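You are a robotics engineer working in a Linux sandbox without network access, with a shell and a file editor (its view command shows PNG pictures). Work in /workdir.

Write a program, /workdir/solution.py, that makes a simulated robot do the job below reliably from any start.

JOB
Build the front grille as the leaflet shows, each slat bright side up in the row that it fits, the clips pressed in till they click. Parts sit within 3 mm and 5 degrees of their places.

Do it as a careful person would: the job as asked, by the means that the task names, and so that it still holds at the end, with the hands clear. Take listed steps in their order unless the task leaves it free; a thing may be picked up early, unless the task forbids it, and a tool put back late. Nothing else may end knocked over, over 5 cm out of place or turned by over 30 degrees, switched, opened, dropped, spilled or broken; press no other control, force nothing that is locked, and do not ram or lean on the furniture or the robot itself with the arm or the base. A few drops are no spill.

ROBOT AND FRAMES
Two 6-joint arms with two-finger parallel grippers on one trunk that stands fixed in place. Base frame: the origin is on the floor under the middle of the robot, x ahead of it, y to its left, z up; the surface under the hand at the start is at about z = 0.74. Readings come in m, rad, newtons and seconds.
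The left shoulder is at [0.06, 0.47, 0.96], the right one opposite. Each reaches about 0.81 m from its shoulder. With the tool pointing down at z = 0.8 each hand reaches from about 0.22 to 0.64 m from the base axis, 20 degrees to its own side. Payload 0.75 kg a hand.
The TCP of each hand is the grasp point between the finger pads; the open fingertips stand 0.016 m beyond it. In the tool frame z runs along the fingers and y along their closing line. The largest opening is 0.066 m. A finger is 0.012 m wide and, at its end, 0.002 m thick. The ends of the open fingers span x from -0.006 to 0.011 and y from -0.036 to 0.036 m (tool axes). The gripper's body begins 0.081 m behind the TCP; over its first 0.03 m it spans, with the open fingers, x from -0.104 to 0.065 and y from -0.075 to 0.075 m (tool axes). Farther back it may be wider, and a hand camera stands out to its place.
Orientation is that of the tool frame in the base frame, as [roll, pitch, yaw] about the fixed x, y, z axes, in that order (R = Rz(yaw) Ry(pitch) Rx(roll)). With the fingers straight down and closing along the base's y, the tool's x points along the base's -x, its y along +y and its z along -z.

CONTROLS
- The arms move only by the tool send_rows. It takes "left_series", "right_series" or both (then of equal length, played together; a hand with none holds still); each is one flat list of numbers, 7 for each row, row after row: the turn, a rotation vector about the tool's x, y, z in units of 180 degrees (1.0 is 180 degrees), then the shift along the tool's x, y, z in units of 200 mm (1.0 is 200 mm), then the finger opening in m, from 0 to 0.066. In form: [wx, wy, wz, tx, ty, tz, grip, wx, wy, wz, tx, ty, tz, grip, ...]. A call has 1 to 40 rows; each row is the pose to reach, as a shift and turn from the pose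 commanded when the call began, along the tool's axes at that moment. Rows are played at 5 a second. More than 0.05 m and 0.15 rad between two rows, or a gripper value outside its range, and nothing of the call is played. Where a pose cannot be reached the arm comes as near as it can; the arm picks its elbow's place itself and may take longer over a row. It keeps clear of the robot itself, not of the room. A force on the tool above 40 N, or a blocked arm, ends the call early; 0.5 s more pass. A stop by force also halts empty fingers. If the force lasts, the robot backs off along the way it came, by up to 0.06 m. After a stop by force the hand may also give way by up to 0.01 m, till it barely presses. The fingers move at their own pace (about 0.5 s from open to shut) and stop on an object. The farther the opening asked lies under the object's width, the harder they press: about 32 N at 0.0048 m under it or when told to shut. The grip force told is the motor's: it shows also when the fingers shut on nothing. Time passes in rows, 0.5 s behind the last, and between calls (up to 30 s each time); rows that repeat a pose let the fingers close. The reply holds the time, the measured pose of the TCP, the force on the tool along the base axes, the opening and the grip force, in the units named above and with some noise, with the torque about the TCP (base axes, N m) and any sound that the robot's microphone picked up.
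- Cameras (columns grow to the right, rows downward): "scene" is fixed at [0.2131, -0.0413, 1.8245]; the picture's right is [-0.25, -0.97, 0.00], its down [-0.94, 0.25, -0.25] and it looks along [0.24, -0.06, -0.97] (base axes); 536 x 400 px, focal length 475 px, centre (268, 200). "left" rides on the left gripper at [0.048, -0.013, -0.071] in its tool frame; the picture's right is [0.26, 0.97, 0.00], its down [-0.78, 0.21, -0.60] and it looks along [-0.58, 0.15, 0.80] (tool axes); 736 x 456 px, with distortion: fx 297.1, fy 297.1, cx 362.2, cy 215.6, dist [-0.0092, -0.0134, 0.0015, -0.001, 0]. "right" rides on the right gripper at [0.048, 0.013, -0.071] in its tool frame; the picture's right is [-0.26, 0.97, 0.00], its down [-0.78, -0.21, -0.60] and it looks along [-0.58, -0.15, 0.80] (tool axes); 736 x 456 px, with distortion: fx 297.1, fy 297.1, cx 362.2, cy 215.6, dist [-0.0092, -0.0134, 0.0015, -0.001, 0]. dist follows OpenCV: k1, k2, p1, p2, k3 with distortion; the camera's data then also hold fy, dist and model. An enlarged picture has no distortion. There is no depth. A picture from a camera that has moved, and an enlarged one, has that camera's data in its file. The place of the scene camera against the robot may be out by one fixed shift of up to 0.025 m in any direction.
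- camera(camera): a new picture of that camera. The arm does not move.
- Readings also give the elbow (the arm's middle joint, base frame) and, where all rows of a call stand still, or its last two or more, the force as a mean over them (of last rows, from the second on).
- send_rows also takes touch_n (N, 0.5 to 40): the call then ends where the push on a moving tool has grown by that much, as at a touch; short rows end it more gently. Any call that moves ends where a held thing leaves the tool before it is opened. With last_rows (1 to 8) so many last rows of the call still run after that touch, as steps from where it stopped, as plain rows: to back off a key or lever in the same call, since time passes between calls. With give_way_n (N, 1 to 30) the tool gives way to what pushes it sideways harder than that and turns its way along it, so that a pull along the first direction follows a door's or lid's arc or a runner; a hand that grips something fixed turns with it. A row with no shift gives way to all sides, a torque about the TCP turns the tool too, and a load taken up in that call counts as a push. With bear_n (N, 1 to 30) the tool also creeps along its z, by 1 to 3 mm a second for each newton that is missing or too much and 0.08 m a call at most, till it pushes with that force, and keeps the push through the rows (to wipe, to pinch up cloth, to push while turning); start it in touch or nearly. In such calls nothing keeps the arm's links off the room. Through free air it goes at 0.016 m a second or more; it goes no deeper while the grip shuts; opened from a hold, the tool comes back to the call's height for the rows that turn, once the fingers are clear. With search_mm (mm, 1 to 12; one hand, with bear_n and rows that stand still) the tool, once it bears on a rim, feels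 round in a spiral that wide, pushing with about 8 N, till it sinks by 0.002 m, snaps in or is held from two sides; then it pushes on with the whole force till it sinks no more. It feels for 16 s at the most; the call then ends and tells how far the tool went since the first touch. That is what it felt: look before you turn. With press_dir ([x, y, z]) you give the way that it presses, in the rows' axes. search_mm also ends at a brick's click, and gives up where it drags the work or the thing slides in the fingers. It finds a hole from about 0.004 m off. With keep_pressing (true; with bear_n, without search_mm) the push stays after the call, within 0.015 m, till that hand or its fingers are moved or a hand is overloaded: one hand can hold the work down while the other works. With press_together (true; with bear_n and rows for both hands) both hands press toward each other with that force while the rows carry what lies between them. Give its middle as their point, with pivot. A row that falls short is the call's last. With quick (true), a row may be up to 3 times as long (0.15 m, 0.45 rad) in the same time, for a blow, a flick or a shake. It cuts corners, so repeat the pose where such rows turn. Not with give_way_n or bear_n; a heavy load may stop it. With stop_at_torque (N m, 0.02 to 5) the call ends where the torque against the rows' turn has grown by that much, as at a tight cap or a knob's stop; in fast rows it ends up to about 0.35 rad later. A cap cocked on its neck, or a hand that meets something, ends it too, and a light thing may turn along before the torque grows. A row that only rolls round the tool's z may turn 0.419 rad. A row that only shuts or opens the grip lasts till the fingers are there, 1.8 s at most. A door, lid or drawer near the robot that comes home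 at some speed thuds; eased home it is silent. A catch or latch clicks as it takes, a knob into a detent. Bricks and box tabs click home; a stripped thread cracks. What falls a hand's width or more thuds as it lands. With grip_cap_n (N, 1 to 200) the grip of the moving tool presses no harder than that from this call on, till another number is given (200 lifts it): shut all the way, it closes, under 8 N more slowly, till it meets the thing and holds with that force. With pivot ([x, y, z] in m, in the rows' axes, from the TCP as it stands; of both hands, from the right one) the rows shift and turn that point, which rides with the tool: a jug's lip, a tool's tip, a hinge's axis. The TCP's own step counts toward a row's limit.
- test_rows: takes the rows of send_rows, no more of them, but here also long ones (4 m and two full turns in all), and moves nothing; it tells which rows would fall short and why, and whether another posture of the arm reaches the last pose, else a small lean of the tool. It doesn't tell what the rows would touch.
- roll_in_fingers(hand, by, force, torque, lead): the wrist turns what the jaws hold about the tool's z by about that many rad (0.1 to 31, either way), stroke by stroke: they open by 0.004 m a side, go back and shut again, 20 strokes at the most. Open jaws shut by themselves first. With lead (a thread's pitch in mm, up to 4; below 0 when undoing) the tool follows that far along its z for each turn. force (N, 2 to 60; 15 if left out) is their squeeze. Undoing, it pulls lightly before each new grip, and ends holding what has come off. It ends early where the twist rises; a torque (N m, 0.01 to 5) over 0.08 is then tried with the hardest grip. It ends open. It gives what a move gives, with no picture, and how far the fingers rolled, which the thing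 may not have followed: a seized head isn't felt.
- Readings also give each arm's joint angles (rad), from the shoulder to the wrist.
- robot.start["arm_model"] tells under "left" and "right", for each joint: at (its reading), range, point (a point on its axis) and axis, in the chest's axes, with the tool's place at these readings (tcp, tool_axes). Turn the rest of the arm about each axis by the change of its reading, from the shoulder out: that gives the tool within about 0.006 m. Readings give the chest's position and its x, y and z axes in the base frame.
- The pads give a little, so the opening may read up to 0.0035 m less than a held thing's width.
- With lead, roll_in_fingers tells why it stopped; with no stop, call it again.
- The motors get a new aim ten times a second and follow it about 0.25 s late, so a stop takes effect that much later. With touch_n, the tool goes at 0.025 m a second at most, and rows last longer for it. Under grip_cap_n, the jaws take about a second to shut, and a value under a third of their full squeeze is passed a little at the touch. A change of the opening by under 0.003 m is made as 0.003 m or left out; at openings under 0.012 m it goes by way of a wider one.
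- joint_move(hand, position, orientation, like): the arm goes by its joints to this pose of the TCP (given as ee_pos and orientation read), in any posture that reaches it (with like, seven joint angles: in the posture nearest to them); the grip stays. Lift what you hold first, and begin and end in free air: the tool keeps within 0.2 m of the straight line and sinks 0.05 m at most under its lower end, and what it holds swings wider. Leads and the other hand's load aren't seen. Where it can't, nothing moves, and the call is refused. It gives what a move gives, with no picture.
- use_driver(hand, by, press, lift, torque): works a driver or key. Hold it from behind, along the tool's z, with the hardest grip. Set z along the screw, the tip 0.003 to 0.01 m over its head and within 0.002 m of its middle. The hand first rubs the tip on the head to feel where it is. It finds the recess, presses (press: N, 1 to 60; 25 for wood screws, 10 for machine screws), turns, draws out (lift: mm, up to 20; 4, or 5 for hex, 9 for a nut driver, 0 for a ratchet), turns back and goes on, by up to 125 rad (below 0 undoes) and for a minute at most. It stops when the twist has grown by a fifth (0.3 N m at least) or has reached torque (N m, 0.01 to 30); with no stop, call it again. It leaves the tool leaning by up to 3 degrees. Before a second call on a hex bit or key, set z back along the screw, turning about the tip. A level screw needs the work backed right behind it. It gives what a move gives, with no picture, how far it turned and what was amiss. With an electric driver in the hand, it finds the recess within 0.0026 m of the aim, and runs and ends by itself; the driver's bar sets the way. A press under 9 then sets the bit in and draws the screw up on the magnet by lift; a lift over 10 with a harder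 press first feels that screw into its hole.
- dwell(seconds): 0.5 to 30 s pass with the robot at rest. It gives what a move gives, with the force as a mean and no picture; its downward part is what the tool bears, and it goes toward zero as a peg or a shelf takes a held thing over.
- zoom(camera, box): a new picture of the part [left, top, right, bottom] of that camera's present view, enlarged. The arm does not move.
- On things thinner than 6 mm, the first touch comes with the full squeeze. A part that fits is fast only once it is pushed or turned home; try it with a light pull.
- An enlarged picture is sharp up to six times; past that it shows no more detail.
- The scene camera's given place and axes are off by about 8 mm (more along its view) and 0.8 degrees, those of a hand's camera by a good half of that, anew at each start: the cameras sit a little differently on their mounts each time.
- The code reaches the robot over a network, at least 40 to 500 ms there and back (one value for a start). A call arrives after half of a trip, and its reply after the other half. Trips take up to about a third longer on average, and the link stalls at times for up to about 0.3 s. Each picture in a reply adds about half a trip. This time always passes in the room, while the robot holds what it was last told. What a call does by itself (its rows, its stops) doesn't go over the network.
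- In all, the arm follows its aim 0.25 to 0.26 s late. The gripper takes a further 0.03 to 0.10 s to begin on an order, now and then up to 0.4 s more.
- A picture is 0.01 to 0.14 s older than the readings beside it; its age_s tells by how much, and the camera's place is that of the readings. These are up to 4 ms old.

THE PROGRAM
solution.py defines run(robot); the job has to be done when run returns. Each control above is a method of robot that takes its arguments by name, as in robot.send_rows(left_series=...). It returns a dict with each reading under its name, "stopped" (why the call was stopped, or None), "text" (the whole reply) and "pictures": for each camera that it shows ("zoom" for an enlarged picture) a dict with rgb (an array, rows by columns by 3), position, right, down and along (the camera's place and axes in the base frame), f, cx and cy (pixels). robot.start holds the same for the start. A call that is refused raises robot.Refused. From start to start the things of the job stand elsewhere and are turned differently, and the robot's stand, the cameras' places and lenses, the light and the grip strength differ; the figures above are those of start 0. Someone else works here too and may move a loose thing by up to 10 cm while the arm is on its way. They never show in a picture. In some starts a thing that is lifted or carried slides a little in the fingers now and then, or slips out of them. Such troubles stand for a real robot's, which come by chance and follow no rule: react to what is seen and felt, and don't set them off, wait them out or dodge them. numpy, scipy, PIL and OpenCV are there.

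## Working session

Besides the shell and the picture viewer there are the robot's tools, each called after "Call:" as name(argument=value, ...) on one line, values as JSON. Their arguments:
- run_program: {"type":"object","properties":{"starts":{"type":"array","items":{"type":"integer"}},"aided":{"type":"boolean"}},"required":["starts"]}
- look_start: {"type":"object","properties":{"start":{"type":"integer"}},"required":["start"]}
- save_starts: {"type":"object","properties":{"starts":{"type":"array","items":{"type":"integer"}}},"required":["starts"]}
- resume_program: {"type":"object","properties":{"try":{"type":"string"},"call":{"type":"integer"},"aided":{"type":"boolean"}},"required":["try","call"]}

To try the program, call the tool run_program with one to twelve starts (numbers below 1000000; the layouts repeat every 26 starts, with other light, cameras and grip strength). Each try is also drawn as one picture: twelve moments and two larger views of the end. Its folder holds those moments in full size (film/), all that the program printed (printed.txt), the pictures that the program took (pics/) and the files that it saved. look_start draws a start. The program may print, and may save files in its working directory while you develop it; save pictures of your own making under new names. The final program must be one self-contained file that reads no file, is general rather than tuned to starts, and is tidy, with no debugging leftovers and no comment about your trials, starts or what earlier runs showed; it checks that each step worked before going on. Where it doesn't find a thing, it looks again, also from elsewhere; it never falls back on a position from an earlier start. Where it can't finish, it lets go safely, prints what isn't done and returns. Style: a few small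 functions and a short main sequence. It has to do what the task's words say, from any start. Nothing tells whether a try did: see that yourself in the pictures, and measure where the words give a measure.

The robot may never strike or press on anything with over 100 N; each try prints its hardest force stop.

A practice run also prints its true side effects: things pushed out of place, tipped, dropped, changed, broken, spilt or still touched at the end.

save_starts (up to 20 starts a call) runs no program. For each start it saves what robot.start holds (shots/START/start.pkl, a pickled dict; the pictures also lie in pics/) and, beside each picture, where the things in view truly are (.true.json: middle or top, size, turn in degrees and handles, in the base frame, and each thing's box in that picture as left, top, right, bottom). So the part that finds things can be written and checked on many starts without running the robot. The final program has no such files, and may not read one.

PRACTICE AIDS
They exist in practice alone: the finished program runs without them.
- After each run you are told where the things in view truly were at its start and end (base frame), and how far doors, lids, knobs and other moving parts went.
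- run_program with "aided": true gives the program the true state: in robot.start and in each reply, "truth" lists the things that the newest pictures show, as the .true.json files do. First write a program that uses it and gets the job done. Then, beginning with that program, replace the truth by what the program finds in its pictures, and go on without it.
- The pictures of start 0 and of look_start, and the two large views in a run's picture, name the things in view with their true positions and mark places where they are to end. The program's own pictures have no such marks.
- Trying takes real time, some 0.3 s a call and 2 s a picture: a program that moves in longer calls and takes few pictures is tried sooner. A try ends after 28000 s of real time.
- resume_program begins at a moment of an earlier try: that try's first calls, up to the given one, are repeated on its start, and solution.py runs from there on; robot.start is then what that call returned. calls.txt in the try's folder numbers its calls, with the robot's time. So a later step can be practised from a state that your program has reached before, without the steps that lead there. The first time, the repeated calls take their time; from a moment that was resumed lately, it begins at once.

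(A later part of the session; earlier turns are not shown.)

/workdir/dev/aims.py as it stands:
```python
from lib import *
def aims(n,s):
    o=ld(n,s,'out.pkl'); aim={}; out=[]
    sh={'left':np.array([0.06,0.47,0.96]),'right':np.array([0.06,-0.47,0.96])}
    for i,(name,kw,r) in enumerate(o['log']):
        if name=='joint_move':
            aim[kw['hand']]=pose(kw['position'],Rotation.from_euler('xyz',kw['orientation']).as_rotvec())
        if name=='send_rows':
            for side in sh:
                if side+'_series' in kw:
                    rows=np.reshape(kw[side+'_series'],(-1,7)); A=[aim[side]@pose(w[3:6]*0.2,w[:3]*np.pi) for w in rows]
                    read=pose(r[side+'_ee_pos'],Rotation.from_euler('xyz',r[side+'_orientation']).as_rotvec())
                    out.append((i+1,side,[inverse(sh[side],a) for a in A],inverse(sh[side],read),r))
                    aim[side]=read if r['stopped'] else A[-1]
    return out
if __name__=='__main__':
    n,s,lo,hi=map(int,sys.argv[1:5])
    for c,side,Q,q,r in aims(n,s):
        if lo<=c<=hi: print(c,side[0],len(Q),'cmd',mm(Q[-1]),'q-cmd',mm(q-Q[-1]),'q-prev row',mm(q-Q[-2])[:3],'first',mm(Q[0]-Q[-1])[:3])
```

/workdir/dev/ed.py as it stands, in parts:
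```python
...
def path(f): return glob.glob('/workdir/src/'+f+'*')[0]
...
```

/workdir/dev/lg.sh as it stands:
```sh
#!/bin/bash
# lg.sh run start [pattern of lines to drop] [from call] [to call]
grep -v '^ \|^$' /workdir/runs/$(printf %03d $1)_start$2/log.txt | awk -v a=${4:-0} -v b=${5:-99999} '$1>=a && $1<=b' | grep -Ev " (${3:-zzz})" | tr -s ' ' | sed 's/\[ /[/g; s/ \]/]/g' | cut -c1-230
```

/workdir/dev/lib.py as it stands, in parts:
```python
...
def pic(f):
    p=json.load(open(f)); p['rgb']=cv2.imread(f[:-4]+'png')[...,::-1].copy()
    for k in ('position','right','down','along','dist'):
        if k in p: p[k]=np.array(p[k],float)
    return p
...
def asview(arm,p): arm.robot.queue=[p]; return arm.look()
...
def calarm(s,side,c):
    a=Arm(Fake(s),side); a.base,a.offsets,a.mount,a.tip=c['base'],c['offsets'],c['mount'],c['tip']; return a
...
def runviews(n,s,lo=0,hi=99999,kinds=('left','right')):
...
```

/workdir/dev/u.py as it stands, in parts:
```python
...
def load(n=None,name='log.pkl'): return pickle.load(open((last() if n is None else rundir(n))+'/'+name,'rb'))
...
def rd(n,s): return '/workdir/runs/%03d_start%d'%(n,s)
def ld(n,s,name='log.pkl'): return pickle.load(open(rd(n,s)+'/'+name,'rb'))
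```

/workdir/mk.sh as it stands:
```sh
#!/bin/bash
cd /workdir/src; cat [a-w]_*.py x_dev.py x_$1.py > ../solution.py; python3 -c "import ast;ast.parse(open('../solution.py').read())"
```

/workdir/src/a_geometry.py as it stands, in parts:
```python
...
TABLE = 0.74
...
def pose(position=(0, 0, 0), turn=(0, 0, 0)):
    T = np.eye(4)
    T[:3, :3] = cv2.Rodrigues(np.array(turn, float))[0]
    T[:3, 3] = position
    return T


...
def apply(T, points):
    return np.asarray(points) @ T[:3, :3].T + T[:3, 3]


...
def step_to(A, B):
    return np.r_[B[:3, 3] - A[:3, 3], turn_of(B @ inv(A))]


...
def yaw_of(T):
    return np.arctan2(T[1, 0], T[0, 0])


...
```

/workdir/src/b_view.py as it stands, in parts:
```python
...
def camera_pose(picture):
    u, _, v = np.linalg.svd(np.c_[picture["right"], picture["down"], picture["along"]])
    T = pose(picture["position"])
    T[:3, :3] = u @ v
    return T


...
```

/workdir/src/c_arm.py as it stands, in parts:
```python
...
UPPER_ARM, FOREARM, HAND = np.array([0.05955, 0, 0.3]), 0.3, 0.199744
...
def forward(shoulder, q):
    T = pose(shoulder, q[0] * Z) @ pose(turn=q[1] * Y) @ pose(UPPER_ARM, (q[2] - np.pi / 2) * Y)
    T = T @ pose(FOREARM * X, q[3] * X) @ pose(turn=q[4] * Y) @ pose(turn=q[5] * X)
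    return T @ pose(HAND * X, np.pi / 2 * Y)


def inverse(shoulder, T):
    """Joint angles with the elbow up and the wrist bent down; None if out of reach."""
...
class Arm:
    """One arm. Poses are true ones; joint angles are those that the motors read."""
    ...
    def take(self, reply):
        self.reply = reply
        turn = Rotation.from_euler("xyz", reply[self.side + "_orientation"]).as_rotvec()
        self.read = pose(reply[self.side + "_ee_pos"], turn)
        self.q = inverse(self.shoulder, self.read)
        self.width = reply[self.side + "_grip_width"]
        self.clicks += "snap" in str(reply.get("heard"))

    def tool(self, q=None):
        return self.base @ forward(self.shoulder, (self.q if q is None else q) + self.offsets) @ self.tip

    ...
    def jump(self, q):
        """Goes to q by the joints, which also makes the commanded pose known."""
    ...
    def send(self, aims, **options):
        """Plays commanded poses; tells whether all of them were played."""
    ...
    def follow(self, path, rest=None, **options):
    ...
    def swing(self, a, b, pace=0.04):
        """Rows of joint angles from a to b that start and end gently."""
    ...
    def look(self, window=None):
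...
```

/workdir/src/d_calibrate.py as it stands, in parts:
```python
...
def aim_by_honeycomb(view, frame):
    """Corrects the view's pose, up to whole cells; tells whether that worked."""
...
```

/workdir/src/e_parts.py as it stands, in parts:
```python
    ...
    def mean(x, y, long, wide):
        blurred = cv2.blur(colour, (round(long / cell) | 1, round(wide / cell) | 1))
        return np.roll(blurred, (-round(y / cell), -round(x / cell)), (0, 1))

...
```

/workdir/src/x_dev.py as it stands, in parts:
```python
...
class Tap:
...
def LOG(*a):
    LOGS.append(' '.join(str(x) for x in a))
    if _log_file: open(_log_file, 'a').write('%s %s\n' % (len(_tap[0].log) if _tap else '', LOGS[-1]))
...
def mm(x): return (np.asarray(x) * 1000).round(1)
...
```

View /workdir/tmp/m.png

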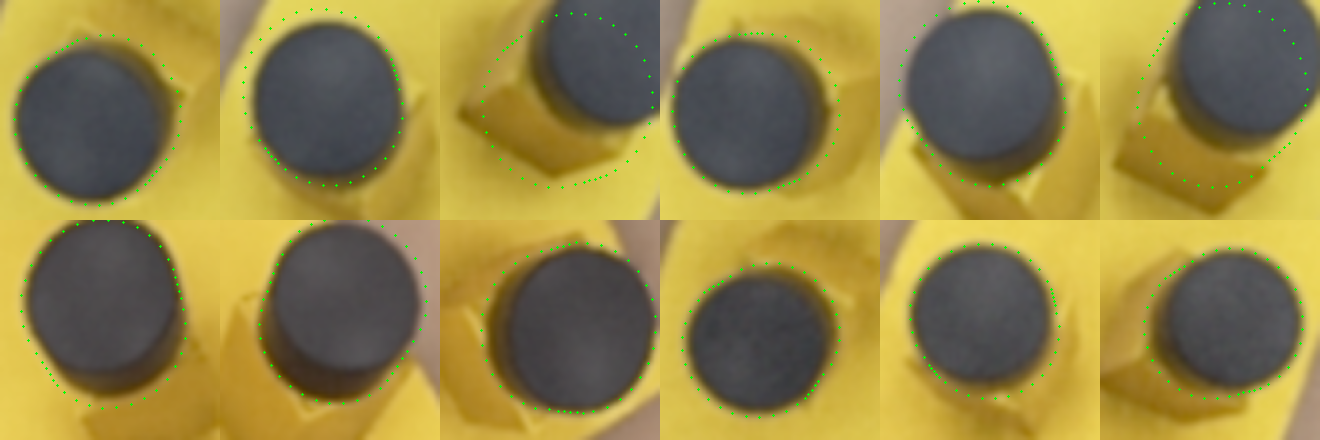

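```bash
cd /workdir/dev; cat > q6.py <<'E'
from lib import *
D={}
for s in (26,27,30,32,34,36,37,38,39,40,41,42):
    V,o=runviews(31,s,0,58); 
    for v in V:
        T0=v.T.copy()
        if v.rgb.shape[1]>700 and aim_by_honeycomb(v,o['frame']):
            st=step_to(T0,v.T); D.setdefault((s,v.side),[]).append((v.q,v.T,st,v.call))
            if s==41: print(s,v.side,v.call,v.q.round(2),mm(st),v.pic.get('age_s'))
    D[s]=(o['cal'],o['given'])
pickle.dump(D,open('cal3.pkl','wb'))
E
python3 q6.py
```

```text
41 left 8 [-0.95  0.43  1.72  0.08  0.7  -2.28] [-0.1 -0.2  0.3 -0.8  1.  -0.9] 0.091
41 left 10 [-1.07  0.89  0.78  0.21  1.59 -2.01] [-1.  -0.   0.3 -0.5  0.6  2.1] 0.091
41 left 12 [-0.43  1.06  0.69 -0.71  1.78 -1.73] [ 0.4  5.   0.1  1.4 -2.1 12.9] 0.108
41 left 14 [-0.45  0.2   2.21 -1.34  0.65 -1.51] [-0.2 -0.1 -0.4 -0.   0.7 -1.4] 0.105
41 left 16 [-0.39  0.6   1.45 -0.78  1.31 -0.62] [-0.  -0.2  0.1 -0.4 -0.4  0.2] 0.092
41 left 18 [-1.15  0.24  2.2   1.49  0.41  0.86] [ 0.5  0.4 -0.4  2.3 -0.1 -0.7] 0.082
41 left 20 [-1.32  0.55  1.69  1.02  0.73  1.11] [ 0.3 -0.1  0.   2.6 -0.9 -1.2] 0.105
41 left 22 [-1.26  0.68  1.21  0.61  1.37  1.47] [-0.1 -0.2  0.1  0.6 -1.  -0.2] 0.108
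41 left 24 [-1.35  1.13  0.51  0.7   1.69  1.62] [-0.2  0.9 -0.2 -0.4  0.7  2.4] 0.084
41 left 26 [-0.65  0.88  0.87 -0.39  1.49  2.35] [-0.1 -0.2 -0.1 -0.2 -0.2  2.6] 0.108
41 left 28 [-0.79  0.41  1.7  -0.24  0.7   2.38] [ 0.4 -0.3 -0.  -1.   0.8 -0.7] 0.108
41 right 31 [ 0.75  0.29  1.85  0.48  0.56 -2.32] [ 0.   0.2 -0.2  1.4 -1.   0.5] 0.096
41 right 33 [ 0.87  1.08  0.46  0.24  1.52 -2.23] [-0.   0.2 -0.2  0.5  0.9 -4.3] 0.078
41 right 35 [ 0.76  0.58  1.25  0.27  1.13 -1.83] [ 0.3  0.5 -0.3  0.6  0.1 -0.1] 0.102
41 right 37 [ 1.26  0.6   1.34 -0.58  0.87 -1.83] [-0.  -0.3  0.1 -0.5 -0.2 -1.1] 0.096
41 right 39 [ 1.15  0.35  2.07 -1.78  0.25 -1.54] [ 0.  -0.1  0.4 -0.  -0.3  0.5] 0.089
41 right 41 [ 1.31  1.07  0.65 -0.68  1.65 -0.28] [-0.2 -0.4  0.2 -1.3  0.5 -2.7] 0.083
41 right 43 [0.5  1.03 0.73 0.77 1.67 0.74] [ 0.3  0.3 -0.2 -0.3 -0.2  0.3] 0.094
41 right 45 [0.83 0.29 2.14 1.97 0.32 0.94] [-0.2 -0.1 -0.1 -1.2 -0.9 -0.1] 0.103
41 right 47 [0.52 0.48 1.59 0.8  1.07 1.56] [ 0.   0.   0.1  0.3 -1.3  0. ] 0.085
41 right 49 [ 1.1   0.21  1.95 -0.3   0.47  2.1 ] [-0.1 -0.1  0.3  0.1 -0.5  0.2] 0.078
41 right 51 [ 1.09  0.65  1.13 -0.08  1.07  2.17] [-0.1 -0.2 -0.  -0.6  0.3 -0.5] 0.081
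```

```bash
cd /workdir/dev; cat > q7.py <<'E'
from aims import *
D=pickle.load(open('cal3.pkl','rb'))
A={c:(side,Q,q,r) for c,side,Q,q,r in aims(31,41)}
for q,T,st,c in D[41,'left']:
    side,Q,q0,r=A[c-1]; print(c,mm(q-q0),mm(q0-Q[-1]),r['left_wrist_force'],mm(st))
V,o=runviews(31,41,73,90,('left',))
for v in V:
    side,Q,q0,r=A[v.call-1]; print(v.call,v.q.round(2),mm(v.q-q0),mm(q0-Q[-1]),r['left_wrist_force'])
print()
for k,L in D.items():
    if isinstance(k,tuple):
        for q,T,st,c in L:
            if norm(st[:3])>0.0011 or norm(st[3:])>0.005: print(k,c,q.round(2),mm(st))
E
python3 q7.py
```

```text
8 [-1.5 -2.6  5.2  3.5 -2.7 -5. ] [ 3.3  8.7  0.9 -6.2  2.  12.7] [1.0, -0.3, 3.5] [-0.1 -0.2  0.3 -0.8  1.  -0.9]
10 [ 0.3 -4.7  8.5 -0.4 -3.1 -1.6] [ 3.5 12.2 15.3 -4.8  1.9 -5. ] [-7.8, 13.8, -1.4] [-1.  -0.   0.3 -0.5  0.6  2.1]
12 [-0.4 -4.5 12.4 -1.5 -5.1  6.6] [-2.1  7.1 21.9 11.6 -3.8  1.6] [-15.3, 6.0, 1.7] [ 0.4  5.   0.1  1.4 -2.1 12.9]
14 [-3.6 -1.   3.8 -5.5 -3.8  2.8] [ 6.4 23.5  3.6 -1.3 -2.3  5.5] [6.7, -2.7, -2.8] [-0.2 -0.1 -0.4 -0.   0.7 -1.4]
16 [-0.7  0.4  2.6 -2.2 -3.7  1.5] [-4.9 10.2 17.3 -1.6 -2.1 -4.4] [-8.1, 2.1, 0.3] [-0.  -0.2  0.1 -0.4 -0.4  0.2]
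18 [-5.5  1.9  0.   0.2  3.8 -5.1] [ 5.7 25.1  2.5  9.9  2.1 -8.7] [3.8, -6.8, -2.1] [ 0.5  0.4 -0.4  2.3 -0.1 -0.7]
20 [-3.   2.  -2.6 -2.8  3.5 -0.8] [ 1.6 12.4 13.3 -0.5 -3.7 -5.8] [-1.6, 7.4, 1.9] [ 0.3 -0.1  0.   2.6 -0.9 -1.2]
22 [-2.4  3.1 -3.6 -2.   3.6 -2. ] [ -6.    4.7  30.6   1.  -15.  -10.5] [-3.1, 9.0, -0.3] [-0.1 -0.2  0.1  0.6 -1.  -0.2]
24 [-2.7  5.4 -8.6 -0.4  6.3 -0.8] [ 5.2  7.  26.5 -5.4 -7.3 -6.9] [-3.5, 17.3, 0.1] [-0.2  0.9 -0.2 -0.4  0.7  2.4]
26 [-3.3 -4.2  6.9 -0.1 -2.6 -2.4] [-0.8 35.7 10.4  1.5 -7.3 -1.1] [12.1, -10.2, -0.9] [-0.1 -0.2 -0.1 -0.2 -0.2  2.6]
28 [-4.1 -0.8  1.5  1.  -0.8 -3.7] [ 4.9 33.9 -2.5  2.   2.7 -3. ] [7.6, -5.9, -2.0] [ 0.4 -0.3 -0.  -1.   0.8 -0.7]
75 [-0.65  0.96  0.76  0.04  1.17 -2.43] [-0.2 -6.7 14.4 -0.2 -7.9 -1.7] [-0.3 20.7  5.4  0.4  5.   7.6] [-7.7, 6.1, 1.1]
78 [-0.49  0.7   1.38 -0.49  0.56 -1.97] [-1.1 -2.3  6.1  0.3 -4.2 -0.5] [-5.  38.8 -0.1  5.3  0.8 -5. ] [9.3, -5.6, -2.7]
81 [-0.37  1.08  0.64 -0.6   1.3  -2.09] [-0.5 -7.7 17.2 -1.2 -6.9  6. ] [-4.8 11.8 18.1  8.1 -2.1  6.2] [-15.4, 4.9, 1.4]
84 [-0.72  0.92  0.87  0.06  0.96 -2.47] [-0.5 -4.6  9.6  0.8 -4.5 -2.8] [ 0.3 42.1  2.  -3.2  2.4  8.2] [13.9, -11.2, -2.7]
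87 [-0.56  0.73  1.4  -0.66  0.39 -1.78] [-1.5 -1.7  5.7 -1.9 -5.2  0.9] [-3.5 37.1  4.2  2.3  3.4  2.3] [8.9, -5.5, -4.4]
90 [-0.44  1.07  0.7  -0.67  1.14 -1.99] [ -0.7  -9.8  22.   -4.  -10.6   7.6] [-2.4 15.2 11.7  6.4  1.5  3.5] [-15.5, 6.9, 1.3]

(39, 'left') 27 [-0.96  0.46  1.59 -0.03  0.62  2.15] [-0.4  1.2  0.5  0.5 -0.2 -4.1]
(39, 'left') 29 [-1.35  1.02  0.65  0.67  1.54  2.28] [-0.9  0.9  0.9  0.7  0.9 -1.4]
(41, 'left') 12 [-0.43  1.06  0.69 -0.71  1.78 -1.73] [ 0.4  5.   0.1  1.4 -2.1 12.9]
```

```bash
cd /workdir/dev; cat > q8.py <<'E'
from aims import *
for s in (41,39,26,40):
    A={c:(side,Q,q,r) for c,side,Q,q,r in aims(31,s)}
    V,o=runviews(31,s,0,200)
    for side in ('left','right'):
        L=[]
        for v in V:
            if v.side==side and v.call-1 in A:
                r=A[v.call-1][3]; read=pose(r[side+'_ee_pos'],Rotation.from_euler('xyz',r[side+'_orientation']).as_rotvec())
                L.append(step_to(o['given'][side],inv(read)@camera_pose(v.pic)))
        print(s,side,len(L),'mean',mm(np.mean(L,0)),'sd',mm(np.std(L,0)),'given',mm(o['given'][side][:3,3]))
print(o['log'][7][2]); print(o['log'][6][2]['text'])
E
python3 q8.py
```

```text
41 left 22 mean [-0.8  0.7  0.2  0.6 -0.3 -0.4] sd [0.6 0.4 0.4 0.9 0.8 0.8] given [ 49.1 -13.  -71.5]
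41 right 16 mean [ 0.8 -0.8  0.5  0.  -1.9 -0. ] sd [0.5 0.7 0.2 0.7 1.  0.6] given [ 47.5  13.7 -71.1]
39 left 25 mean [-0.5 -0.2  0.1  0.3  1.3 -1. ] sd [0.5 0.6 0.2 0.9 0.9 0.7] given [ 48.7 -12.1 -71.6]
39 right 13 mean [ 0.8  0.1 -0.1 -1.7  2.2 -1.6] sd [0.8 0.6 0.3 1.6 1.  0.6] given [ 47.2  12.8 -70.6]
26 left 13 mean [-1.   0.1 -0.5 -0.8 -1.3 -0.7] sd [0.8 0.7 0.4 0.9 1.1 0.6] given [ 49.2 -12.4 -71.4]
26 right 25 mean [ 1.3  0.2  0.3 -0.6 -2.1 -0.4] sd [0.8 0.9 0.4 1.  1.1 0.6] given [ 46.8  13.  -71.1]
40 left 19 mean [0.9 1.1 0.2 1.3 1.8 0. ] sd [0.6 0.8 0.3 1.3 1.3 0.7] given [ 47.4 -13.4 -71.3]
40 right 19 mean [-0.7 -0.7 -0.1  0.3  1.9 -0.9] sd [0.7 0.5 0.3 1.  1.1 0.9] given [ 49.   13.  -70.8]
{'stopped': None, 'text': 'taken', 'taken': '', 'truth': [{'name': 'grille frame', 'centre': [0.401, -0.049, 0.755], 'size': [0.383, 0.199, 0.029], 'yaw': -85.0, 'tilt': 0, 'foot_top_z': [0.74, 0.769]}, {'name': 'shortest grille slat', 'centre': [0.461, 0.256, 0.76], 'size': [0.282, 0.01, 0.016], 'yaw': 1.0, 'tilt': 0, 'foot_top_z': [0.752, 0.768]}, {'name': 'short grille slat', 'centre': [0.484, 0.445, 0.748], 'size': [0.294, 0.01, 0.016], 'yaw': -19.0, 'tilt': 0, 'foot_top_z': [0.74, 0.756]}, {'name': 'medium grille slat', 'centre': [0.476, 0.215, 0.76], 'size': [0.306, 0.01, 0.016], 'yaw': -176.0, 'tilt': 0, 'foot_top_z': [0.752, 0.768]}, {'name': 'long grille slat', 'centre': [0.461, 0.296, 0.76], 'size': [0.318, 0.01, 0.016], 'yaw': 1.0, 'tilt': 0, 'foot_top_z': [0.752, 0.768]}, {'name': 'longest grille slat', 'centre': [0.536, 0.328, 0.76], 'size': [0.33, 0.01, 0.016], 'yaw': 179.0, 'tilt': 0, 'foot_top_z': [0.752, 0.768]}, {'name': 'grille surround', 'centre': [0.381, -0.495, 0.747], 'size': [0.372, 0.19, 0.015], 'yaw': 74.0, 'tilt': 0, 'foot_top_z': [0.74, 0.755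]}, {'name': 'push clip', 'centre': [0.592, 0.118, 0.747], 'size': [0.018, 0.018, 0.038], 'yaw': 68.0, 'tilt': 77, 'foot_top_z': [0.734, 0.76]}, {'name': 'push clip', 'centre': [0.583, -0.041, 0.752], 'size': [0.018, 0.018, 0.038], 'yaw': -175.0, 'tilt': 77, 'foot_top_z': [0.738, 0.766]}, {'name': 'push clip', 'centre': [0.638, -0.118, 0.752], 'size': [0.018, 0.018, 0.038], 'yaw': 93.0, 'tilt': 77, 'foot_top_z': [0.738, 0.765]}, {'name': 'push clip', 'centre': [0.646, -0.165, 0.766], 'size': [0.018, 0.018, 0.038], 'yaw': -66.0, 'tilt': 0, 'foot_top_z': [0.747, 0.784]}, {'name': 'clip stand', 'centre': [0.612, -0.09, 0.757], 'size': [0.206, 0.048, 0.034], 'yaw': -66.0, 'tilt': 0, 'foot_top_z': [0.74, 0.774]}, {'name': 'slat rest', 'centre': [0.461, 0.296, 0.746], 'size': [0.184, 0.19, 0.012], 'yaw': 1.0, 'tilt': 0, 'foot_top_z': [0.74, 0.752]}]}
t: 16.3
left_ee_pos: [0.3537, -0.0277, 0.8722]
left_orientation: [-2.754, -0.485, -1.805]
left_wrist_force: [-3.1, 5.1, 1.1]
left_mean force: [-3.72, 5.7, 1.53]
left_ft_torque: [0.15, 0.0, -0.05]
left_grip_width: 0.066
left_finger_force: 0.1
left_joint angles: [1.025, 0.538, 0.0, 1.564, 0.087, 0.431, 2.389]
left_elbow: [0.1659, 0.2952, 1.1869]
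right_ee_pos: [0.2325, -0.7829, 1.0863]
right_orientation: [3.141, 0.138, 2.07]
right_wrist_force: [2.7, -4.4, 0.8]
right_mean force: [2.79, -3.59, 1.1]
right_ft_torque: [-0.03, 0.02, -0.08]
right_grip_width: 0.066
right_finger_force: 0.1
right_joint angles: [-1.066, -0.096, 0.0, 1.6, 0.0, 1.499, 0.003]
right_elbow: [0.0749, -0.4969, 1.2639]
left joints allow a turn about the tool's z of: [5.411, -0.698]
chest position: [0.0001, 0.0001, 0.96]
chest axes: [[1.0, 0.0, 0.0], [0.0, 1.0, 0.0], [0.0, 0.0, 1.0]]
```

```bash
cd /workdir && python3 - <<'E'
import pickle
o=pickle.load(open('runs/031_start41/out.pkl','rb'))
import numpy as np
np.set_printoptions(precision=8,suppress=False)
open('src/x_noise.py','w').write('from numpy import array\nFR=%r\nCAL=%r\nGIVEN=%r\n'%(o['frame'],o['cal']['left'],o['given']['left'])+'''
def run(robot):
    robot = Tap(robot)
    arm = Arm(robot, 'left'); r = Arm(robot, 'right'); r.jump(r.parked); arm.jump(arm.parked)
    arm.__dict__.update(CAL)
    def probe(tag):
        v = arm.look(); T0 = v.T.copy(); ok = aim_by_honeycomb(v, FR)
        LOG(tag, 'read', mm(arm.tool()[:3, 3] - ref[:3, 3]), 'pic', mm((T0 @ inv(arm.mount))[:3, 3] - ref[:3, 3]), 'true-pic', ok, mm(step_to(T0, v.T)))
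    q = np.array([-0.43, 1.0, 0.72, -0.71, 1.78, -1.73]); ref = arm.tool(q)
    arm.follow(arm.swing(arm.goal, np.array([-0.95, 0.43, 1.72, 0.08, 0.7, -2.28])))
    arm.follow(arm.swing(arm.goal, q) + [q]); probe('arrive')
    for k in range(3): arm.take(robot.dwell(seconds=0.5)); probe('dwell')
    for k in range(4): arm.send([arm.aim]); probe('still')
    for j in (0, 3, 5):
        for d in (0.1, -0.1):
            arm.follow(arm.swing(q, q + d * np.eye(6)[j])); arm.follow(arm.swing(arm.goal, q) + [q]); probe('joint %d %+.1f' % (j, d))
    for dq in ([-0.15, 0, 0, 0.2, 0, 0], [-0.3, -0.05, 0.05, 0.45, -0.1, 0], [0, -0.15, 0.3, 0, -0.2, 0], [0, -0.3, 0.6, -0.1, -0.4, 0], [0, 0, 0, 0, -0.1, 0.5], [0, 0, 0, 0, -0.1, -0.5]):
        arm.follow(arm.swing(arm.goal, q + dq) + [q + dq]); ref = arm.tool(q + dq); probe(str(dq))
''')
E
./mk.sh noise
```

```text
(no output)
```

Call:
run_program(starts=[41], aided=true)

```text
start 41: the program ran to its end; ended at 58 s after 49 calls; force stops 0; side effects: none; picture: runs/032_start41/film.png
truly, at the start (base frame, m): grille frame middle [0.398, 0.036, 0.755], turned -96.0 degrees; shortest grille slat middle [0.504, 0.347, 0.76], turned -8.0 degrees; short grille slat middle [0.555, 0.499, 0.755], turned 7.0 degrees; medium grille slat middle [0.499, 0.307, 0.76], turned -8.0 degrees; long grille slat middle [0.51, 0.387, 0.76], turned -8.0 degrees; longest grille slat middle [0.515, 0.426, 0.76], turned -8.0 degrees; grille surround middle [0.492, -0.413, 0.747], turned -47.0 degrees; push clip middle [0.587, 0.217, 0.747], turned 15.0 degrees; push clip middle [0.589, 0.096, 0.766], turned -95.0 degrees; push clip middle [0.584, 0.041, 0.766], turned -95.0 degrees; push clip middle [0.558, -0.036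, 0.749], turned 9.0 degrees; slat rest middle [0.51, 0.387, 0.746], turned -8.0 degrees; clip stand middle [0.587, 0.069, 0.757], turned -95.0 degrees
truly, at the end (base frame, m): grille frame middle [0.398, 0.036, 0.755], turned -96.0 degrees; shortest grille slat middle [0.504, 0.347, 0.76], turned -8.0 degrees; short grille slat middle [0.555, 0.499, 0.755], turned 7.0 degrees; medium grille slat middle [0.499, 0.307, 0.76], turned -8.0 degrees; long grille slat middle [0.51, 0.387, 0.76], turned -8.0 degrees; longest grille slat middle [0.515, 0.426, 0.76], turned -8.0 degrees; grille surround middle [0.492, -0.413, 0.747], turned -47.0 degrees; push clip middle [0.587, 0.217, 0.747], turned 15.0 degrees; push clip middle [0.589, 0.096, 0.766], turned -95.0 degrees; push clip middle [0.584, 0.041, 0.766], turned -95.0 degrees; push clip middle [0.558, -0.036, 0.749], turned 9.0 degrees; clip stand middle [0.587, 0.069, 0.757], turned -95.0 degrees; slat rest middle [0.51, 0.387, 0.746], turned -8.0 degrees; leaflet middle [0.814, 0.009, 0.873], turned -89.0 degrees
```

```bash
cd /workdir && dev/lg.sh 32 41
```

```text
5 arrive read [2.6 2.6 -3.3] pic [1.2 2.9 -3.8] true-pic True [0. 3. 0.1 0.4 -2.5 9.]
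7 dwell read [2.7 2.6 -3.3] pic [1.4 2.9 -3.8] true-pic True [0.1 2.9 0.1 0.5 -2.2 9.]
9 dwell read [2.9 2.5 -3.2] pic [1.5 2.9 -3.8] true-pic True [0. 3. 0.1 0.5 -2.3 9.1]
11 dwell read [3. 2.5 -3.2] pic [1.6 2.9 -3.8] true-pic True [-0. 3. 0.1 0.5 -2.3 9.1]
13 still read [3. 2.5 -3.3] pic [1.7 2.8 -3.8] true-pic True [-0. 3. 0.1 0.4 -2.1 9.]
15 still read [3.1 2.5 -3.3] pic [1.7 2.8 -3.8] true-pic True [-0.1 3. 0.2 0.2 -2.6 9.1]
17 still read [3.3 2.5 -3.1] pic [1.8 2.8 -3.8] true-pic True [-0.1 3. 0.1 0.5 -2.3 9.1]
19 still read [3.3 2.5 -3.1] pic [1.9 2.8 -3.8] true-pic True [-0. 3. 0.1 0.3 -2.3 9.1]
22 joint 0 +0.1 read [1. -0.8 -2.9] pic [-0.3 -0.5 -3.3] true-pic True [0.1 3.3 -0.1 0.6 -2. 9.4]
25 joint 0 -0.1 read [1. 2.1 -6.1] pic [-0.1 2.4 -6.3] true-pic True [-0.1 2.8 -0.2 0.2 -2.1 8.8]
28 joint 3 +0.1 read [2.5 2.5 -6.3] pic [1.3 2.7 -6.8] true-pic True [-0.5 2.6 0. 0.5 -2.5 8.]
31 joint 3 -0.1 read [1.3 2.1 -5.8] pic [0.2 2.3 -6.5] true-pic True [-0.1 3. 0. 0.8 -2.3 8.7]
34 joint 5 +0.1 read [2.3 2.4 -6.1] pic [0.8 3. -6.4] true-pic True [-0.2 2.6 -0.2 0.5 -2.4 8.]
37 joint 5 -0.1 read [1. 3. -6.6] pic [-0.2 3.4 -6.9] true-pic True [-0. 2.8 -0.1 0.4 -2.4 8.8]
39 [-0.15, 0, 0, 0.2, 0, 0] read [0.4 -0.8 -6.] pic [-0.8 0.1 -6.3] true-pic True [-0.3 1.6 0.4 0.1 -2.8 6.4]
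41 [-0.3, -0.05, 0.05, 0.45, -0.1, 0] read [0.1 0.1 -2.9] pic [-0.7 0.6 -3.2] true-pic True [-1. 0. 0.4 -0.7 -1.7 3.]
43 [0, -0.15, 0.3, 0, -0.2, 0] read [3.3 2.2 -2.1] pic [2. 2.4 -2.5] true-pic True [-0.2 -0.5 -0. 0.2 -1.2 1.5]
45 [0, -0.3, 0.6, -0.1, -0.4, 0] read [3.8 2.1 -2.1] pic [2.1 2.2 -2.7] true-pic True [0.2 -0.5 -0. 0.1 -0.7 0.2]
47 [0, 0, 0, 0, -0.1, 0.5] read [0.6 0.5 -3.2] pic [-0.3 0.5 -4.1] true-pic True [-0. 3.3 0.1 -0.1 -1.5 9.6]
49 [0, 0, 0, 0, -0.1, -0.5] read [0.9 1.2 -3.2] pic [-0.7 1.4 -3.3] true-pic True [0.2 3.1 -0.2 1.3 -1.4 9.6]
```

```bash
cd /workdir/dev; cat > q9.py <<'E'
from lib import *
D=pickle.load(open('cal3.pkl','rb'))
o=ld(31,41,'out.pkl')
def data32():
    out=[]
    files=sorted((f for f in glob.glob(rd(32,41)+'/pics/*_left.json') if 'true' not in f),key=lambda f:int(os.path.basename(f).split('_')[0]))
    a=calarm(41,'left',o['cal']['left']); a.given_mount=o['given']['left']
    for f in files[1:]:
        v=asview(a,pic(f))
        if aim_by_honeycomb(v,o['frame']): out.append((v.q,v.T,0,0))
    return out
if not os.path.exists('d32.pkl'): pickle.dump(data32(),open('d32.pkl','wb'))
E32=pickle.load(open('d32.pkl','rb'))
def links(sh,q,geo=np.zeros((6,6))):
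    P=[pose(sh,q[0]*Z),pose(turn=q[1]*Y),pose(UPPER_ARM,(q[2]-np.pi/2)*Y),pose(FOREARM*X,q[3]*X),pose(turn=q[4]*Y),pose(turn=q[5]*X)]
    T=np.eye(4); L=[]
    for p,g in zip(P,geo): T=T@p; L.append(T); T=T@pose(g[:3],g[3:])
    return L,T@pose(HAND*X,np.pi/2*Y)
AX=[2,1,1,0,1,0]
def torques(sh,q):
    L,T=links(sh,q); m=[(apply(L[1],UPPER_ARM/2),0.8,1),(apply(L[2],[0.15,0,0]),0.6,2),(apply(L[3],[0,0,0]),0.3,3),(apply(T,[-0.01,0,-0.11]),0.7,5)]
    return np.array([sum(np.cross(p-L[j][:3,3],[0,0,-9.8*w])@L[j][:3,AX[j]] for p,w,k in m if k>=j) for j in range(6)])
def fit(key,data,terms):
    s,side=key; sh=np.array([0.06,0.47 if side=='left' else -0.47,0.96]); c=D[s][0][side]; m0=c['tip']@c['mount']
    tq=[torques(sh,d[0]+c['offsets']) for d in data]
    def res(x):
        out=[]
        for (q,T,_,_),t in zip(data,tq):
            qq=q+c['offsets']+x[:6]; geo=np.zeros((6,6))
            for (kind,j,n),v in zip(terms,x[18:]):
                if kind=='geo': geo[j,n]+=v
                else: qq[j]+=v*{'lin':q[j],'sin':np.sin(n*q[j]),'cos':np.cos(n*q[j]),'tq':t[j],'bl':np.tanh(t[j]/n)}[kind]
            out.append(step_to(pose(x[6:9],x[9:12])@c['base']@links(sh,qq,geo)[1]@m0@pose(x[12:15],x[15:18]),T)*[1,1,1,.25,.25,.25]/0.0002)
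        return np.r_[np.ravel(out),x/0.1]
    r=least_squares(res,np.zeros(18+len(terms)),method='lm'); return np.sqrt(np.mean(r.fun[:6*len(data)]**2)),r.x[18:]
cands=[[('lin',j,1)] for j in range(6)]+[[('sin',j,n),('cos',j,n)] for j in range(6) for n in (1,2,4)]+[[('tq',j,1)] for j in range(1,6)]+[[('bl',j,0.05)] for j in range(3,6)]+[[('geo',j,n)] for j in range(5) for n in range(6)]
if __name__=='__main__':
    key=(41,'left'); data=D[key]+E32[:1]+E32[-6:]
    chosen=[]; print(fit(key,data,[])[0])
    for rnd in range(3):
        R=sorted(((fit(key,data,chosen+c),c) for c in cands),key=lambda r:r[0][0])
        for (e,x),c in R[:4]: print(rnd,round(e,2),c,mm(x))
        chosen+=R[0][1]
E
timeout 570 python3 q9.py
```

```text
3.745383759415132
0 3.42 [('sin', 0, 1), ('cos', 0, 1)] [21.2 -9.6]
0 3.42 [('sin', 0, 2), ('cos', 0, 2)] [5.4 4.4]
0 3.44 [('sin', 0, 4), ('cos', 0, 4)] [-2.8  1.2]
0 3.49 [('geo', 3, 1)] [-2.1]
1 3.24 [('geo', 4, 1)] [12.9 -1.9 -1.9]
1 3.24 [('geo', 3, 1)] [12.9 -1.9 -1.9]
1 3.26 [('sin', 3, 1), ('cos', 3, 1)] [23.8 -8.2 -7.  -5.1]
1 3.27 [('sin', 2, 1), ('cos', 2, 1)] [21.8 -9.5 -7.5 -4.5]
2 3.08 [('sin', 2, 1), ('cos', 2, 1)] [13.6 -1.9 -1.9 -7.5 -4.4]
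2 3.08 [('sin', 2, 2), ('cos', 2, 2)] [13.6 -1.9 -1.9 -2.7  1.6]
2 3.08 [('sin', 3, 1), ('cos', 3, 1)] [15.5 -0.8 -1.9 -6.7 -5.1]
2 3.1 [('tq', 2, 1)] [13.6 -1.7 -1.9 -5.8]
```

```bash
cd /workdir/dev; cat > q10.py <<'E'
from q9 import *
a=calarm(41,'left',o['cal']['left'])
for q,T,_,c in D[41,'left']+E32[:1]+E32[-6:]:
    qt=inverse(a.shoulder,inv(a.base)@T@inv(a.mount)@inv(a.tip))
    print(c,q.round(2),'dq',mm(qt-q-a.offsets),'tq',torques(a.shoulder,q+a.offsets).round(2)[1:],mm(a.tool(q)[:3,3]))
E
python3 q10.py
```

```text
8 [-0.95  0.43  1.72  0.08  0.7  -2.28] dq [ 0.  -0.2 -0.6 -2.2  0.4  2.2] tq [ 6.82  3.33 -0.11  0.1  -0.02] [357.4  72.4 850.8]
10 [-1.07  0.89  0.78  0.21  1.59 -2.01] dq [-1.5 -2.9  4.5 -1.4 -0.6 -3.9] tq [ 8.97  3.67 -0.23 -0.13  0.  ] [360.3   4.8 884. ]
12 [-0.43  1.06  0.69 -0.71  1.78 -1.73] dq [  8.2 -23.   44.3   3.7 -21.2   9.5] tq [ 9.2   3.49  0.29 -0.25  0.03] [475.8 130.5 855.3]
14 [-0.45  0.2   2.21 -1.34  0.65 -1.51] dq [-0.   1.2  0.1 -0.5  0.9  1.7] tq [ 5.06  2.74  0.24 -0.2   0.02] [363.3 165.5 880.3]
16 [-0.39  0.6   1.45 -0.78  1.31 -0.62] dq [-0.3 -0.2  0.  -0.4 -0.5 -0.1] tq [ 7.61  3.32  0.31 -0.16 -0.02] [429.2 154.4 883.5]
18 [-1.15  0.24  2.2   1.49  0.41  0.86] dq [ 2.   0.4  0.9  1.1 -1.1  1.8] tq [ 5.34  2.79 -0.16 -0.18  0.01] [323.7  88.7 869.5]
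20 [-1.32  0.55  1.69  1.02  0.73  1.11] dq [ 0.6  0.4 -0.6 -0.2  0.7  3.5] tq [ 7.28  3.2  -0.27 -0.1   0.01] [304.7 -14.3 857.4]
22 [-1.26  0.68  1.21  0.61  1.37  1.47] dq [-0.5  0.5 -0.9  1.   0.9 -0. ] tq [ 8.16  3.56 -0.32 -0.12 -0.01] [327.2  12.6 905.9]
24 [-1.35  1.13  0.51  0.7   1.69  1.62] dq [ 0.1 -7.1 14.3 -2.2 -3.8 -7. ] tq [ 9.47  3.66 -0.37 -0.12 -0.02] [307.7 -55.8 875. ]
26 [-0.65  0.88  0.87 -0.39  1.49  2.35] dq [-0.4 -0.   0.5 -0.5 -1.6 -2.6] tq [ 8.91  3.62  0.23 -0.15  0.01] [447.6  72.5 860.6]
28 [-0.79  0.41  1.7  -0.24  0.7   2.38] dq [ 0.5  1.2 -2.1 -2.1  1.   2.2] tq [6.84 3.4  0.1  0.1  0.02] [386.8  87.2 862.4]
0 [-0.42  1.    0.73 -0.71  1.77 -1.73] dq [  4.8 -15.7  29.7   2.3 -15.5   6. ] tq [ 9.1   3.52  0.29 -0.23  0.03] [475.  131.7 876.1]
0 [-0.58  1.01  0.73 -0.51  1.77 -1.73] dq [  1.9 -13.2  23.7   1.2 -13.5   1. ] tq [ 9.1   3.51  0.18 -0.25  0.03] [435.8 101.9 853.9]
0 [-0.73  0.95  0.78 -0.26  1.67 -1.73] dq [-1.2 -7.3 12.5 -0.5 -7.5 -3.1] tq [ 9.03  3.57  0.04 -0.21  0.02] [417.   77.4 849.3]
0 [-0.43  0.85  1.02 -0.7   1.57 -1.72] dq [-1.  -0.9  1.6 -0.2 -2.9 -1.2] tq [ 8.63  3.44  0.29 -0.22  0.03] [460.8 134.4 871.1]
0 [-0.43  0.7   1.32 -0.8   1.37 -1.73] dq [-0.7  1.1 -2.2  0.1 -0.2 -1.2] tq [ 7.97  3.28  0.32 -0.22  0.03] [434.5 131.1 872.4]
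0 [-0.43  1.01  0.72 -0.71  1.68 -1.23] dq [  5.7 -17.1  32.9   1.1 -16.2   6.9] tq [ 9.2   3.61  0.3  -0.16  0.  ] [488.5 118.5 869.5]
0 [-0.43  1.    0.73 -0.7   1.68 -2.22] dq [  4.5 -14.3  28.1   1.6 -14.8   4.1] tq [ 9.13  3.55  0.3  -0.21  0.04] [488.8 119.6 869.8]
```

```bash
cd /workdir/dev; cat > q11.py <<'E'
from q9 import *
def table(s,side,extra=[]):
    c=D[s][0][side]; a=calarm(s,side,c); oo=ld(31,s,'out.pkl'); F=oo['frame']
    t=[x for x in oo['log'][7][2]['truth'] if 'frame' in x['name']][0]
    yaw=yaw_of(F); yt=np.radians(t['yaw']); 
    Ft=pose([*t['centre'][:2],TABLE],yaw*Z); W=Ft@inv(F)
    for q,T,st,cc in D[s,side]+extra:
        read=forward(a.shoulder,q); model=W@a.tool(q); true=W@T@inv(a.mount)
        e1,e2=step_to(read,model),step_to(read,true)
        print(cc,'model',mm(e1[:3]),mm(norm(e1[:3])),mm(norm(e1[3:])),'true',mm(e2[:3]),mm(norm(e2[:3])),mm(norm(e2[3:])))
table(41,'left',E32[:1]+E32[-6:]); print(); table(41,'right')
E
python3 q11.py
```

```text
8 model [ 7.   7.1 -5. ] 11.2 153.7 true [ 6.9  6.8 -4.8] 10.8 153.5
10 model [8.3 8.6 2. ] 12.1 128.6 true [7.1 8.6 2.3] 11.4 127.1
12 model [ 0.5  4.1 -6.7] 7.9 143.8 true [ 0.7  8.5 -6.6] 10.8 134.2
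14 model [-6.8 -9.5 -3.4] 12.2 166.1 true [-7.  -9.5 -3.9] 12.5 167.5
16 model [-4.5  2.8 -6.5] 8.4 154.1 true [-4.5  2.6 -6.4] 8.2 153.7
18 model [17.8 -2.8  6.4] 19.1 145.1 true [18.3 -2.2  5.9] 19.3 146.6
20 model [13.3  1.6  6.5] 14.9 138.7 true [13.7  1.8  6.5] 15.3 141.4
22 model [12.   6.7  8.5] 16.2 126.7 true [12.   6.6  8.6] 16.2 127.8
24 model [5.9 8.4 9.4] 13.9 110.3 true [5.6 9.4 9.2] 14.3 109.1
26 model [ 2.8  8.3 -6.7] 11.0 144.5 true [ 2.7  8.  -6.8] 10.8 142.4
28 model [ 2.3  6.3 -8.2] 10.6 158.0 true [ 2.5  5.9 -8.2] 10.4 157.8
0 model [ 0.6  3.9 -7. ] 8.0 143.5 true [ 0.6  6.5 -6.9] 9.5 136.4
0 model [ 3.   7.2 -4.5] 9.0 141.3 true [ 2.6  8.6 -4.2] 9.9 136.5
0 model [ 5.2  8.5 -2.4] 10.3 138.8 true [ 4.2  8.5 -2. ] 9.7 136.4
0 model [-1.  4. -7.] 8.1 148.8 true [-1.2  3.5 -7.1] 8.0 147.6
0 model [-3.8  3.2 -7.4] 8.9 154.4 true [-3.5  2.7 -7.4] 8.7 154.3
0 model [-0.8  3.1 -7.9] 8.5 144.3 true [-0.8  6.2 -7.9] 10.0 136.6
0 model [-0.   3.2 -8.4] 9.0 145.5 true [ 0.1  5.8 -8.6] 10.4 138.6

31 model [ 1.9 -6.4  6.9] 9.5 143.1 true [ 1.9 -6.1  6.8] 9.3 142.9
33 model [-1.  -6.8 10.7] 12.7 116.8 true [-0.9 -6.2 10.7] 12.4 119.8
35 model [-2.2 -5.3  9. ] 10.7 130.7 true [-1.9 -4.8  8.7] 10.1 131.1
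37 model [  3.8 -12.8  -1.1] 13.4 141.0 true [  3.8 -13.1  -1. ] 13.6 141.6
39 model [ 15.2 -14.3   3.6] 21.2 156.5 true [ 15.2 -14.5   3.9] 21.4 156.0
41 model [ -1.8 -10.   -4.2] 11.0 128.4 true [ -2.  -10.6  -4.1] 11.5 130.2
43 model [ 3.8 -6.3 18.1] 19.5 119.1 true [ 4.1 -6.1 17.9] 19.4 118.7
45 model [14.3 -7.7  9.9] 19.0 151.2 true [14.2 -7.9  9.8] 19.0 150.3
47 model [ 6.2 -3.4 14.6] 16.2 136.9 true [ 6.3 -3.4 14.6] 16.3 136.5
49 model [ 3.7 -8.6  2.3] 9.7 147.9 true [ 3.7 -8.7  2.6] 9.8 147.6
51 model [ 1.3 -6.4  5.2] 8.4 133.9 true [ 1.2 -6.7  5.2] 8.5 134.2
```

```bash
cd /workdir/dev; python3 - <<'E'
from aims import *
for c,side,Q,q,r in aims(31,41):
    if c in (9,11,13,15,23,25,74,77,80,89): print(c,q.round(3),np.array(r['left_joint angles']),r['chest position'],r['chest axes'],r['left_elbow'])
print(ld(31,41,'out.pkl')['log'][10][2]['text'])
E
```

```text
9 [-1.073  0.89   0.769  0.208  1.596 -2.007] [ 1.073  0.89   0.     0.77  -0.208  1.595  2.007] [-0.0, 0.0, 0.9598] [[1.0, 0.0, 0.0], [0.0, 1.0, 0.0], [0.0, 0.0, 1.0]] [0.189, 0.2321, 1.1029]
11 [-0.425  1.064  0.681 -0.709  1.781 -1.734] [0.424 1.066 0.    0.679 0.71  1.784 1.733] [-0.0, 0.0, 0.9598] [[1.0, 0.0, 0.0], [0.0, 1.0, 0.0], [0.0, 0.0, 1.0]] [0.3259, 0.35, 1.0531]
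13 [-0.443  0.201  2.202 -1.338  0.656 -1.516] [0.443 0.202 0.    2.201 1.34  0.656 1.513] [-0.0, 0.0, 0.9598] [[1.0, 0.0, 0.0], [0.0, 1.0, 0.0], [0.0, 0.0, 1.0]] [0.1671, 0.419, 1.242]
15 [-0.394  0.598  1.451 -0.781  1.312 -0.617] [0.393 0.599 0.    1.452 0.782 1.312 0.616] [-0.0, 0.0, 0.9598] [[1.0, 0.0, 0.0], [0.0, 1.0, 0.0], [0.0, 0.0, 1.0]] [0.262, 0.3861, 1.1741]
23 [-1.348  1.12   0.52   0.697  1.683  1.621] [ 1.349  1.122  0.     0.517 -0.698  1.686 -1.621] [-0.0, 0.0, 0.9598] [[1.0, 0.0, 0.0], [0.0, 1.0, 0.0], [0.0, 0.0, 1.0]] [0.125, 0.181, 1.0369]
25 [-0.648  0.887  0.859 -0.391  1.493  2.354] [ 0.648  0.888  0.     0.857  0.389  1.494 -2.354] [-0.0, 0.0, 0.9598] [[1.0, 0.0, 0.0], [0.0, 1.0, 0.0], [0.0, 0.0, 1.0]] [0.2751, 0.307, 1.1028]
74 [-0.652  0.971  0.747  0.039  1.175 -2.432] [ 0.651  0.97   0.     0.75  -0.038  1.173  2.431] [-0.0, 0.0, 0.9598] [[1.0, 0.0, 0.0], [0.0, 1.0, 0.0], [0.0, 0.0, 1.0]] [0.2842, 0.2998, 1.0809]
77 [-0.491  0.703  1.375 -0.486  0.56  -1.973] [0.49  0.703 0.    1.375 0.487 0.56  1.97 ] [-0.0, 0.0, 0.9598] [[1.0, 0.0, 0.0], [0.0, 1.0, 0.0], [0.0, 0.0, 1.0]] [0.2712, 0.357, 1.1499]
80 [-0.372  1.085  0.627 -0.601  1.303 -2.096] [0.372 1.087 0.    0.621 0.602 1.306 2.094] [-0.0, 0.0, 0.9598] [[1.0, 0.0, 0.0], [0.0, 1.0, 0.0], [0.0, 0.0, 1.0]] [0.3332, 0.3631, 1.047]
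89 [-0.441  1.076  0.682 -0.662  1.148 -1.993] [0.442 1.075 0.    0.684 0.665 1.147 1.99 ] [-0.0, 0.0, 0.9598] [[1.0, 0.0, 0.0], [0.0, 1.0, 0.0], [0.0, 0.0, 1.0]] [0.324, 0.345, 1.05]
t: 21.8
left_ee_pos: [0.4813, 0.1399, 0.8626]
left_orientation: [2.592, -0.618, -1.666]
left_wrist_force: [-15.3, 6.0, 1.7]
left_mean force: [-14.6, 7.03, 1.03]
left_ft_torque: [0.04, -0.08, 0.01]
left_grip_width: 0.0659
left_finger_force: 0.1
left_joint angles: [0.424, 1.066, 0.0, 0.679, 0.71, 1.784, 1.733]
left_elbow: [0.3259, 0.35, 1.0531]
right_ee_pos: [0.2326, -0.7828, 1.0866]
right_orientation: [-3.14, 0.138, 2.073]
right_wrist_force: [2.2, -3.6, 1.3]
right_mean force: [2.43, -3.23, 0.83]
right_ft_torque: [0.03, 0.0, -0.09]
right_grip_width: 0.0659
right_finger_force: 0.2
right_joint angles: [-1.065, -0.094, 0.0, 1.599, -0.003, 1.501, 0.003]
right_elbow: [0.075, -0.497, 1.264]
left joints allow a turn about the tool's z of: [4.712, -1.222]
chest position: [-0.0, 0.0, 0.9598]
chest axes: [[1.0, 0.0, 0.0], [0.0, 1.0, 0.0], [0.0, 0.0, 1.0]]
```

```bash
cd /workdir/dev; ls ../runs/032_start41/film | head -20; python3 - <<'E'
from lib import *
fs=sorted(glob.glob('../runs/032_start41/film/*'))
im=[cv2.imread(f) for f in fs[2:4]]; print([i.shape for i in im])
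V,o=runviews(31,41,12,12)
cv2.imwrite('/workdir/tmp/m.png',np.hstack([cv2.resize(im[0],(611,456)),V[0].pic['rgb'][...,::-1]]))
E
```

```text
00_0s.png
01_6s.png
02_12s.png
03_18s.png
04_23s.png
05_30s.png
06_30s.png
07_36s.png
08_42s.png
09_48s.png
10_55s.png
11_58s.png
[(400, 640, 3), (400, 640, 3)]
```

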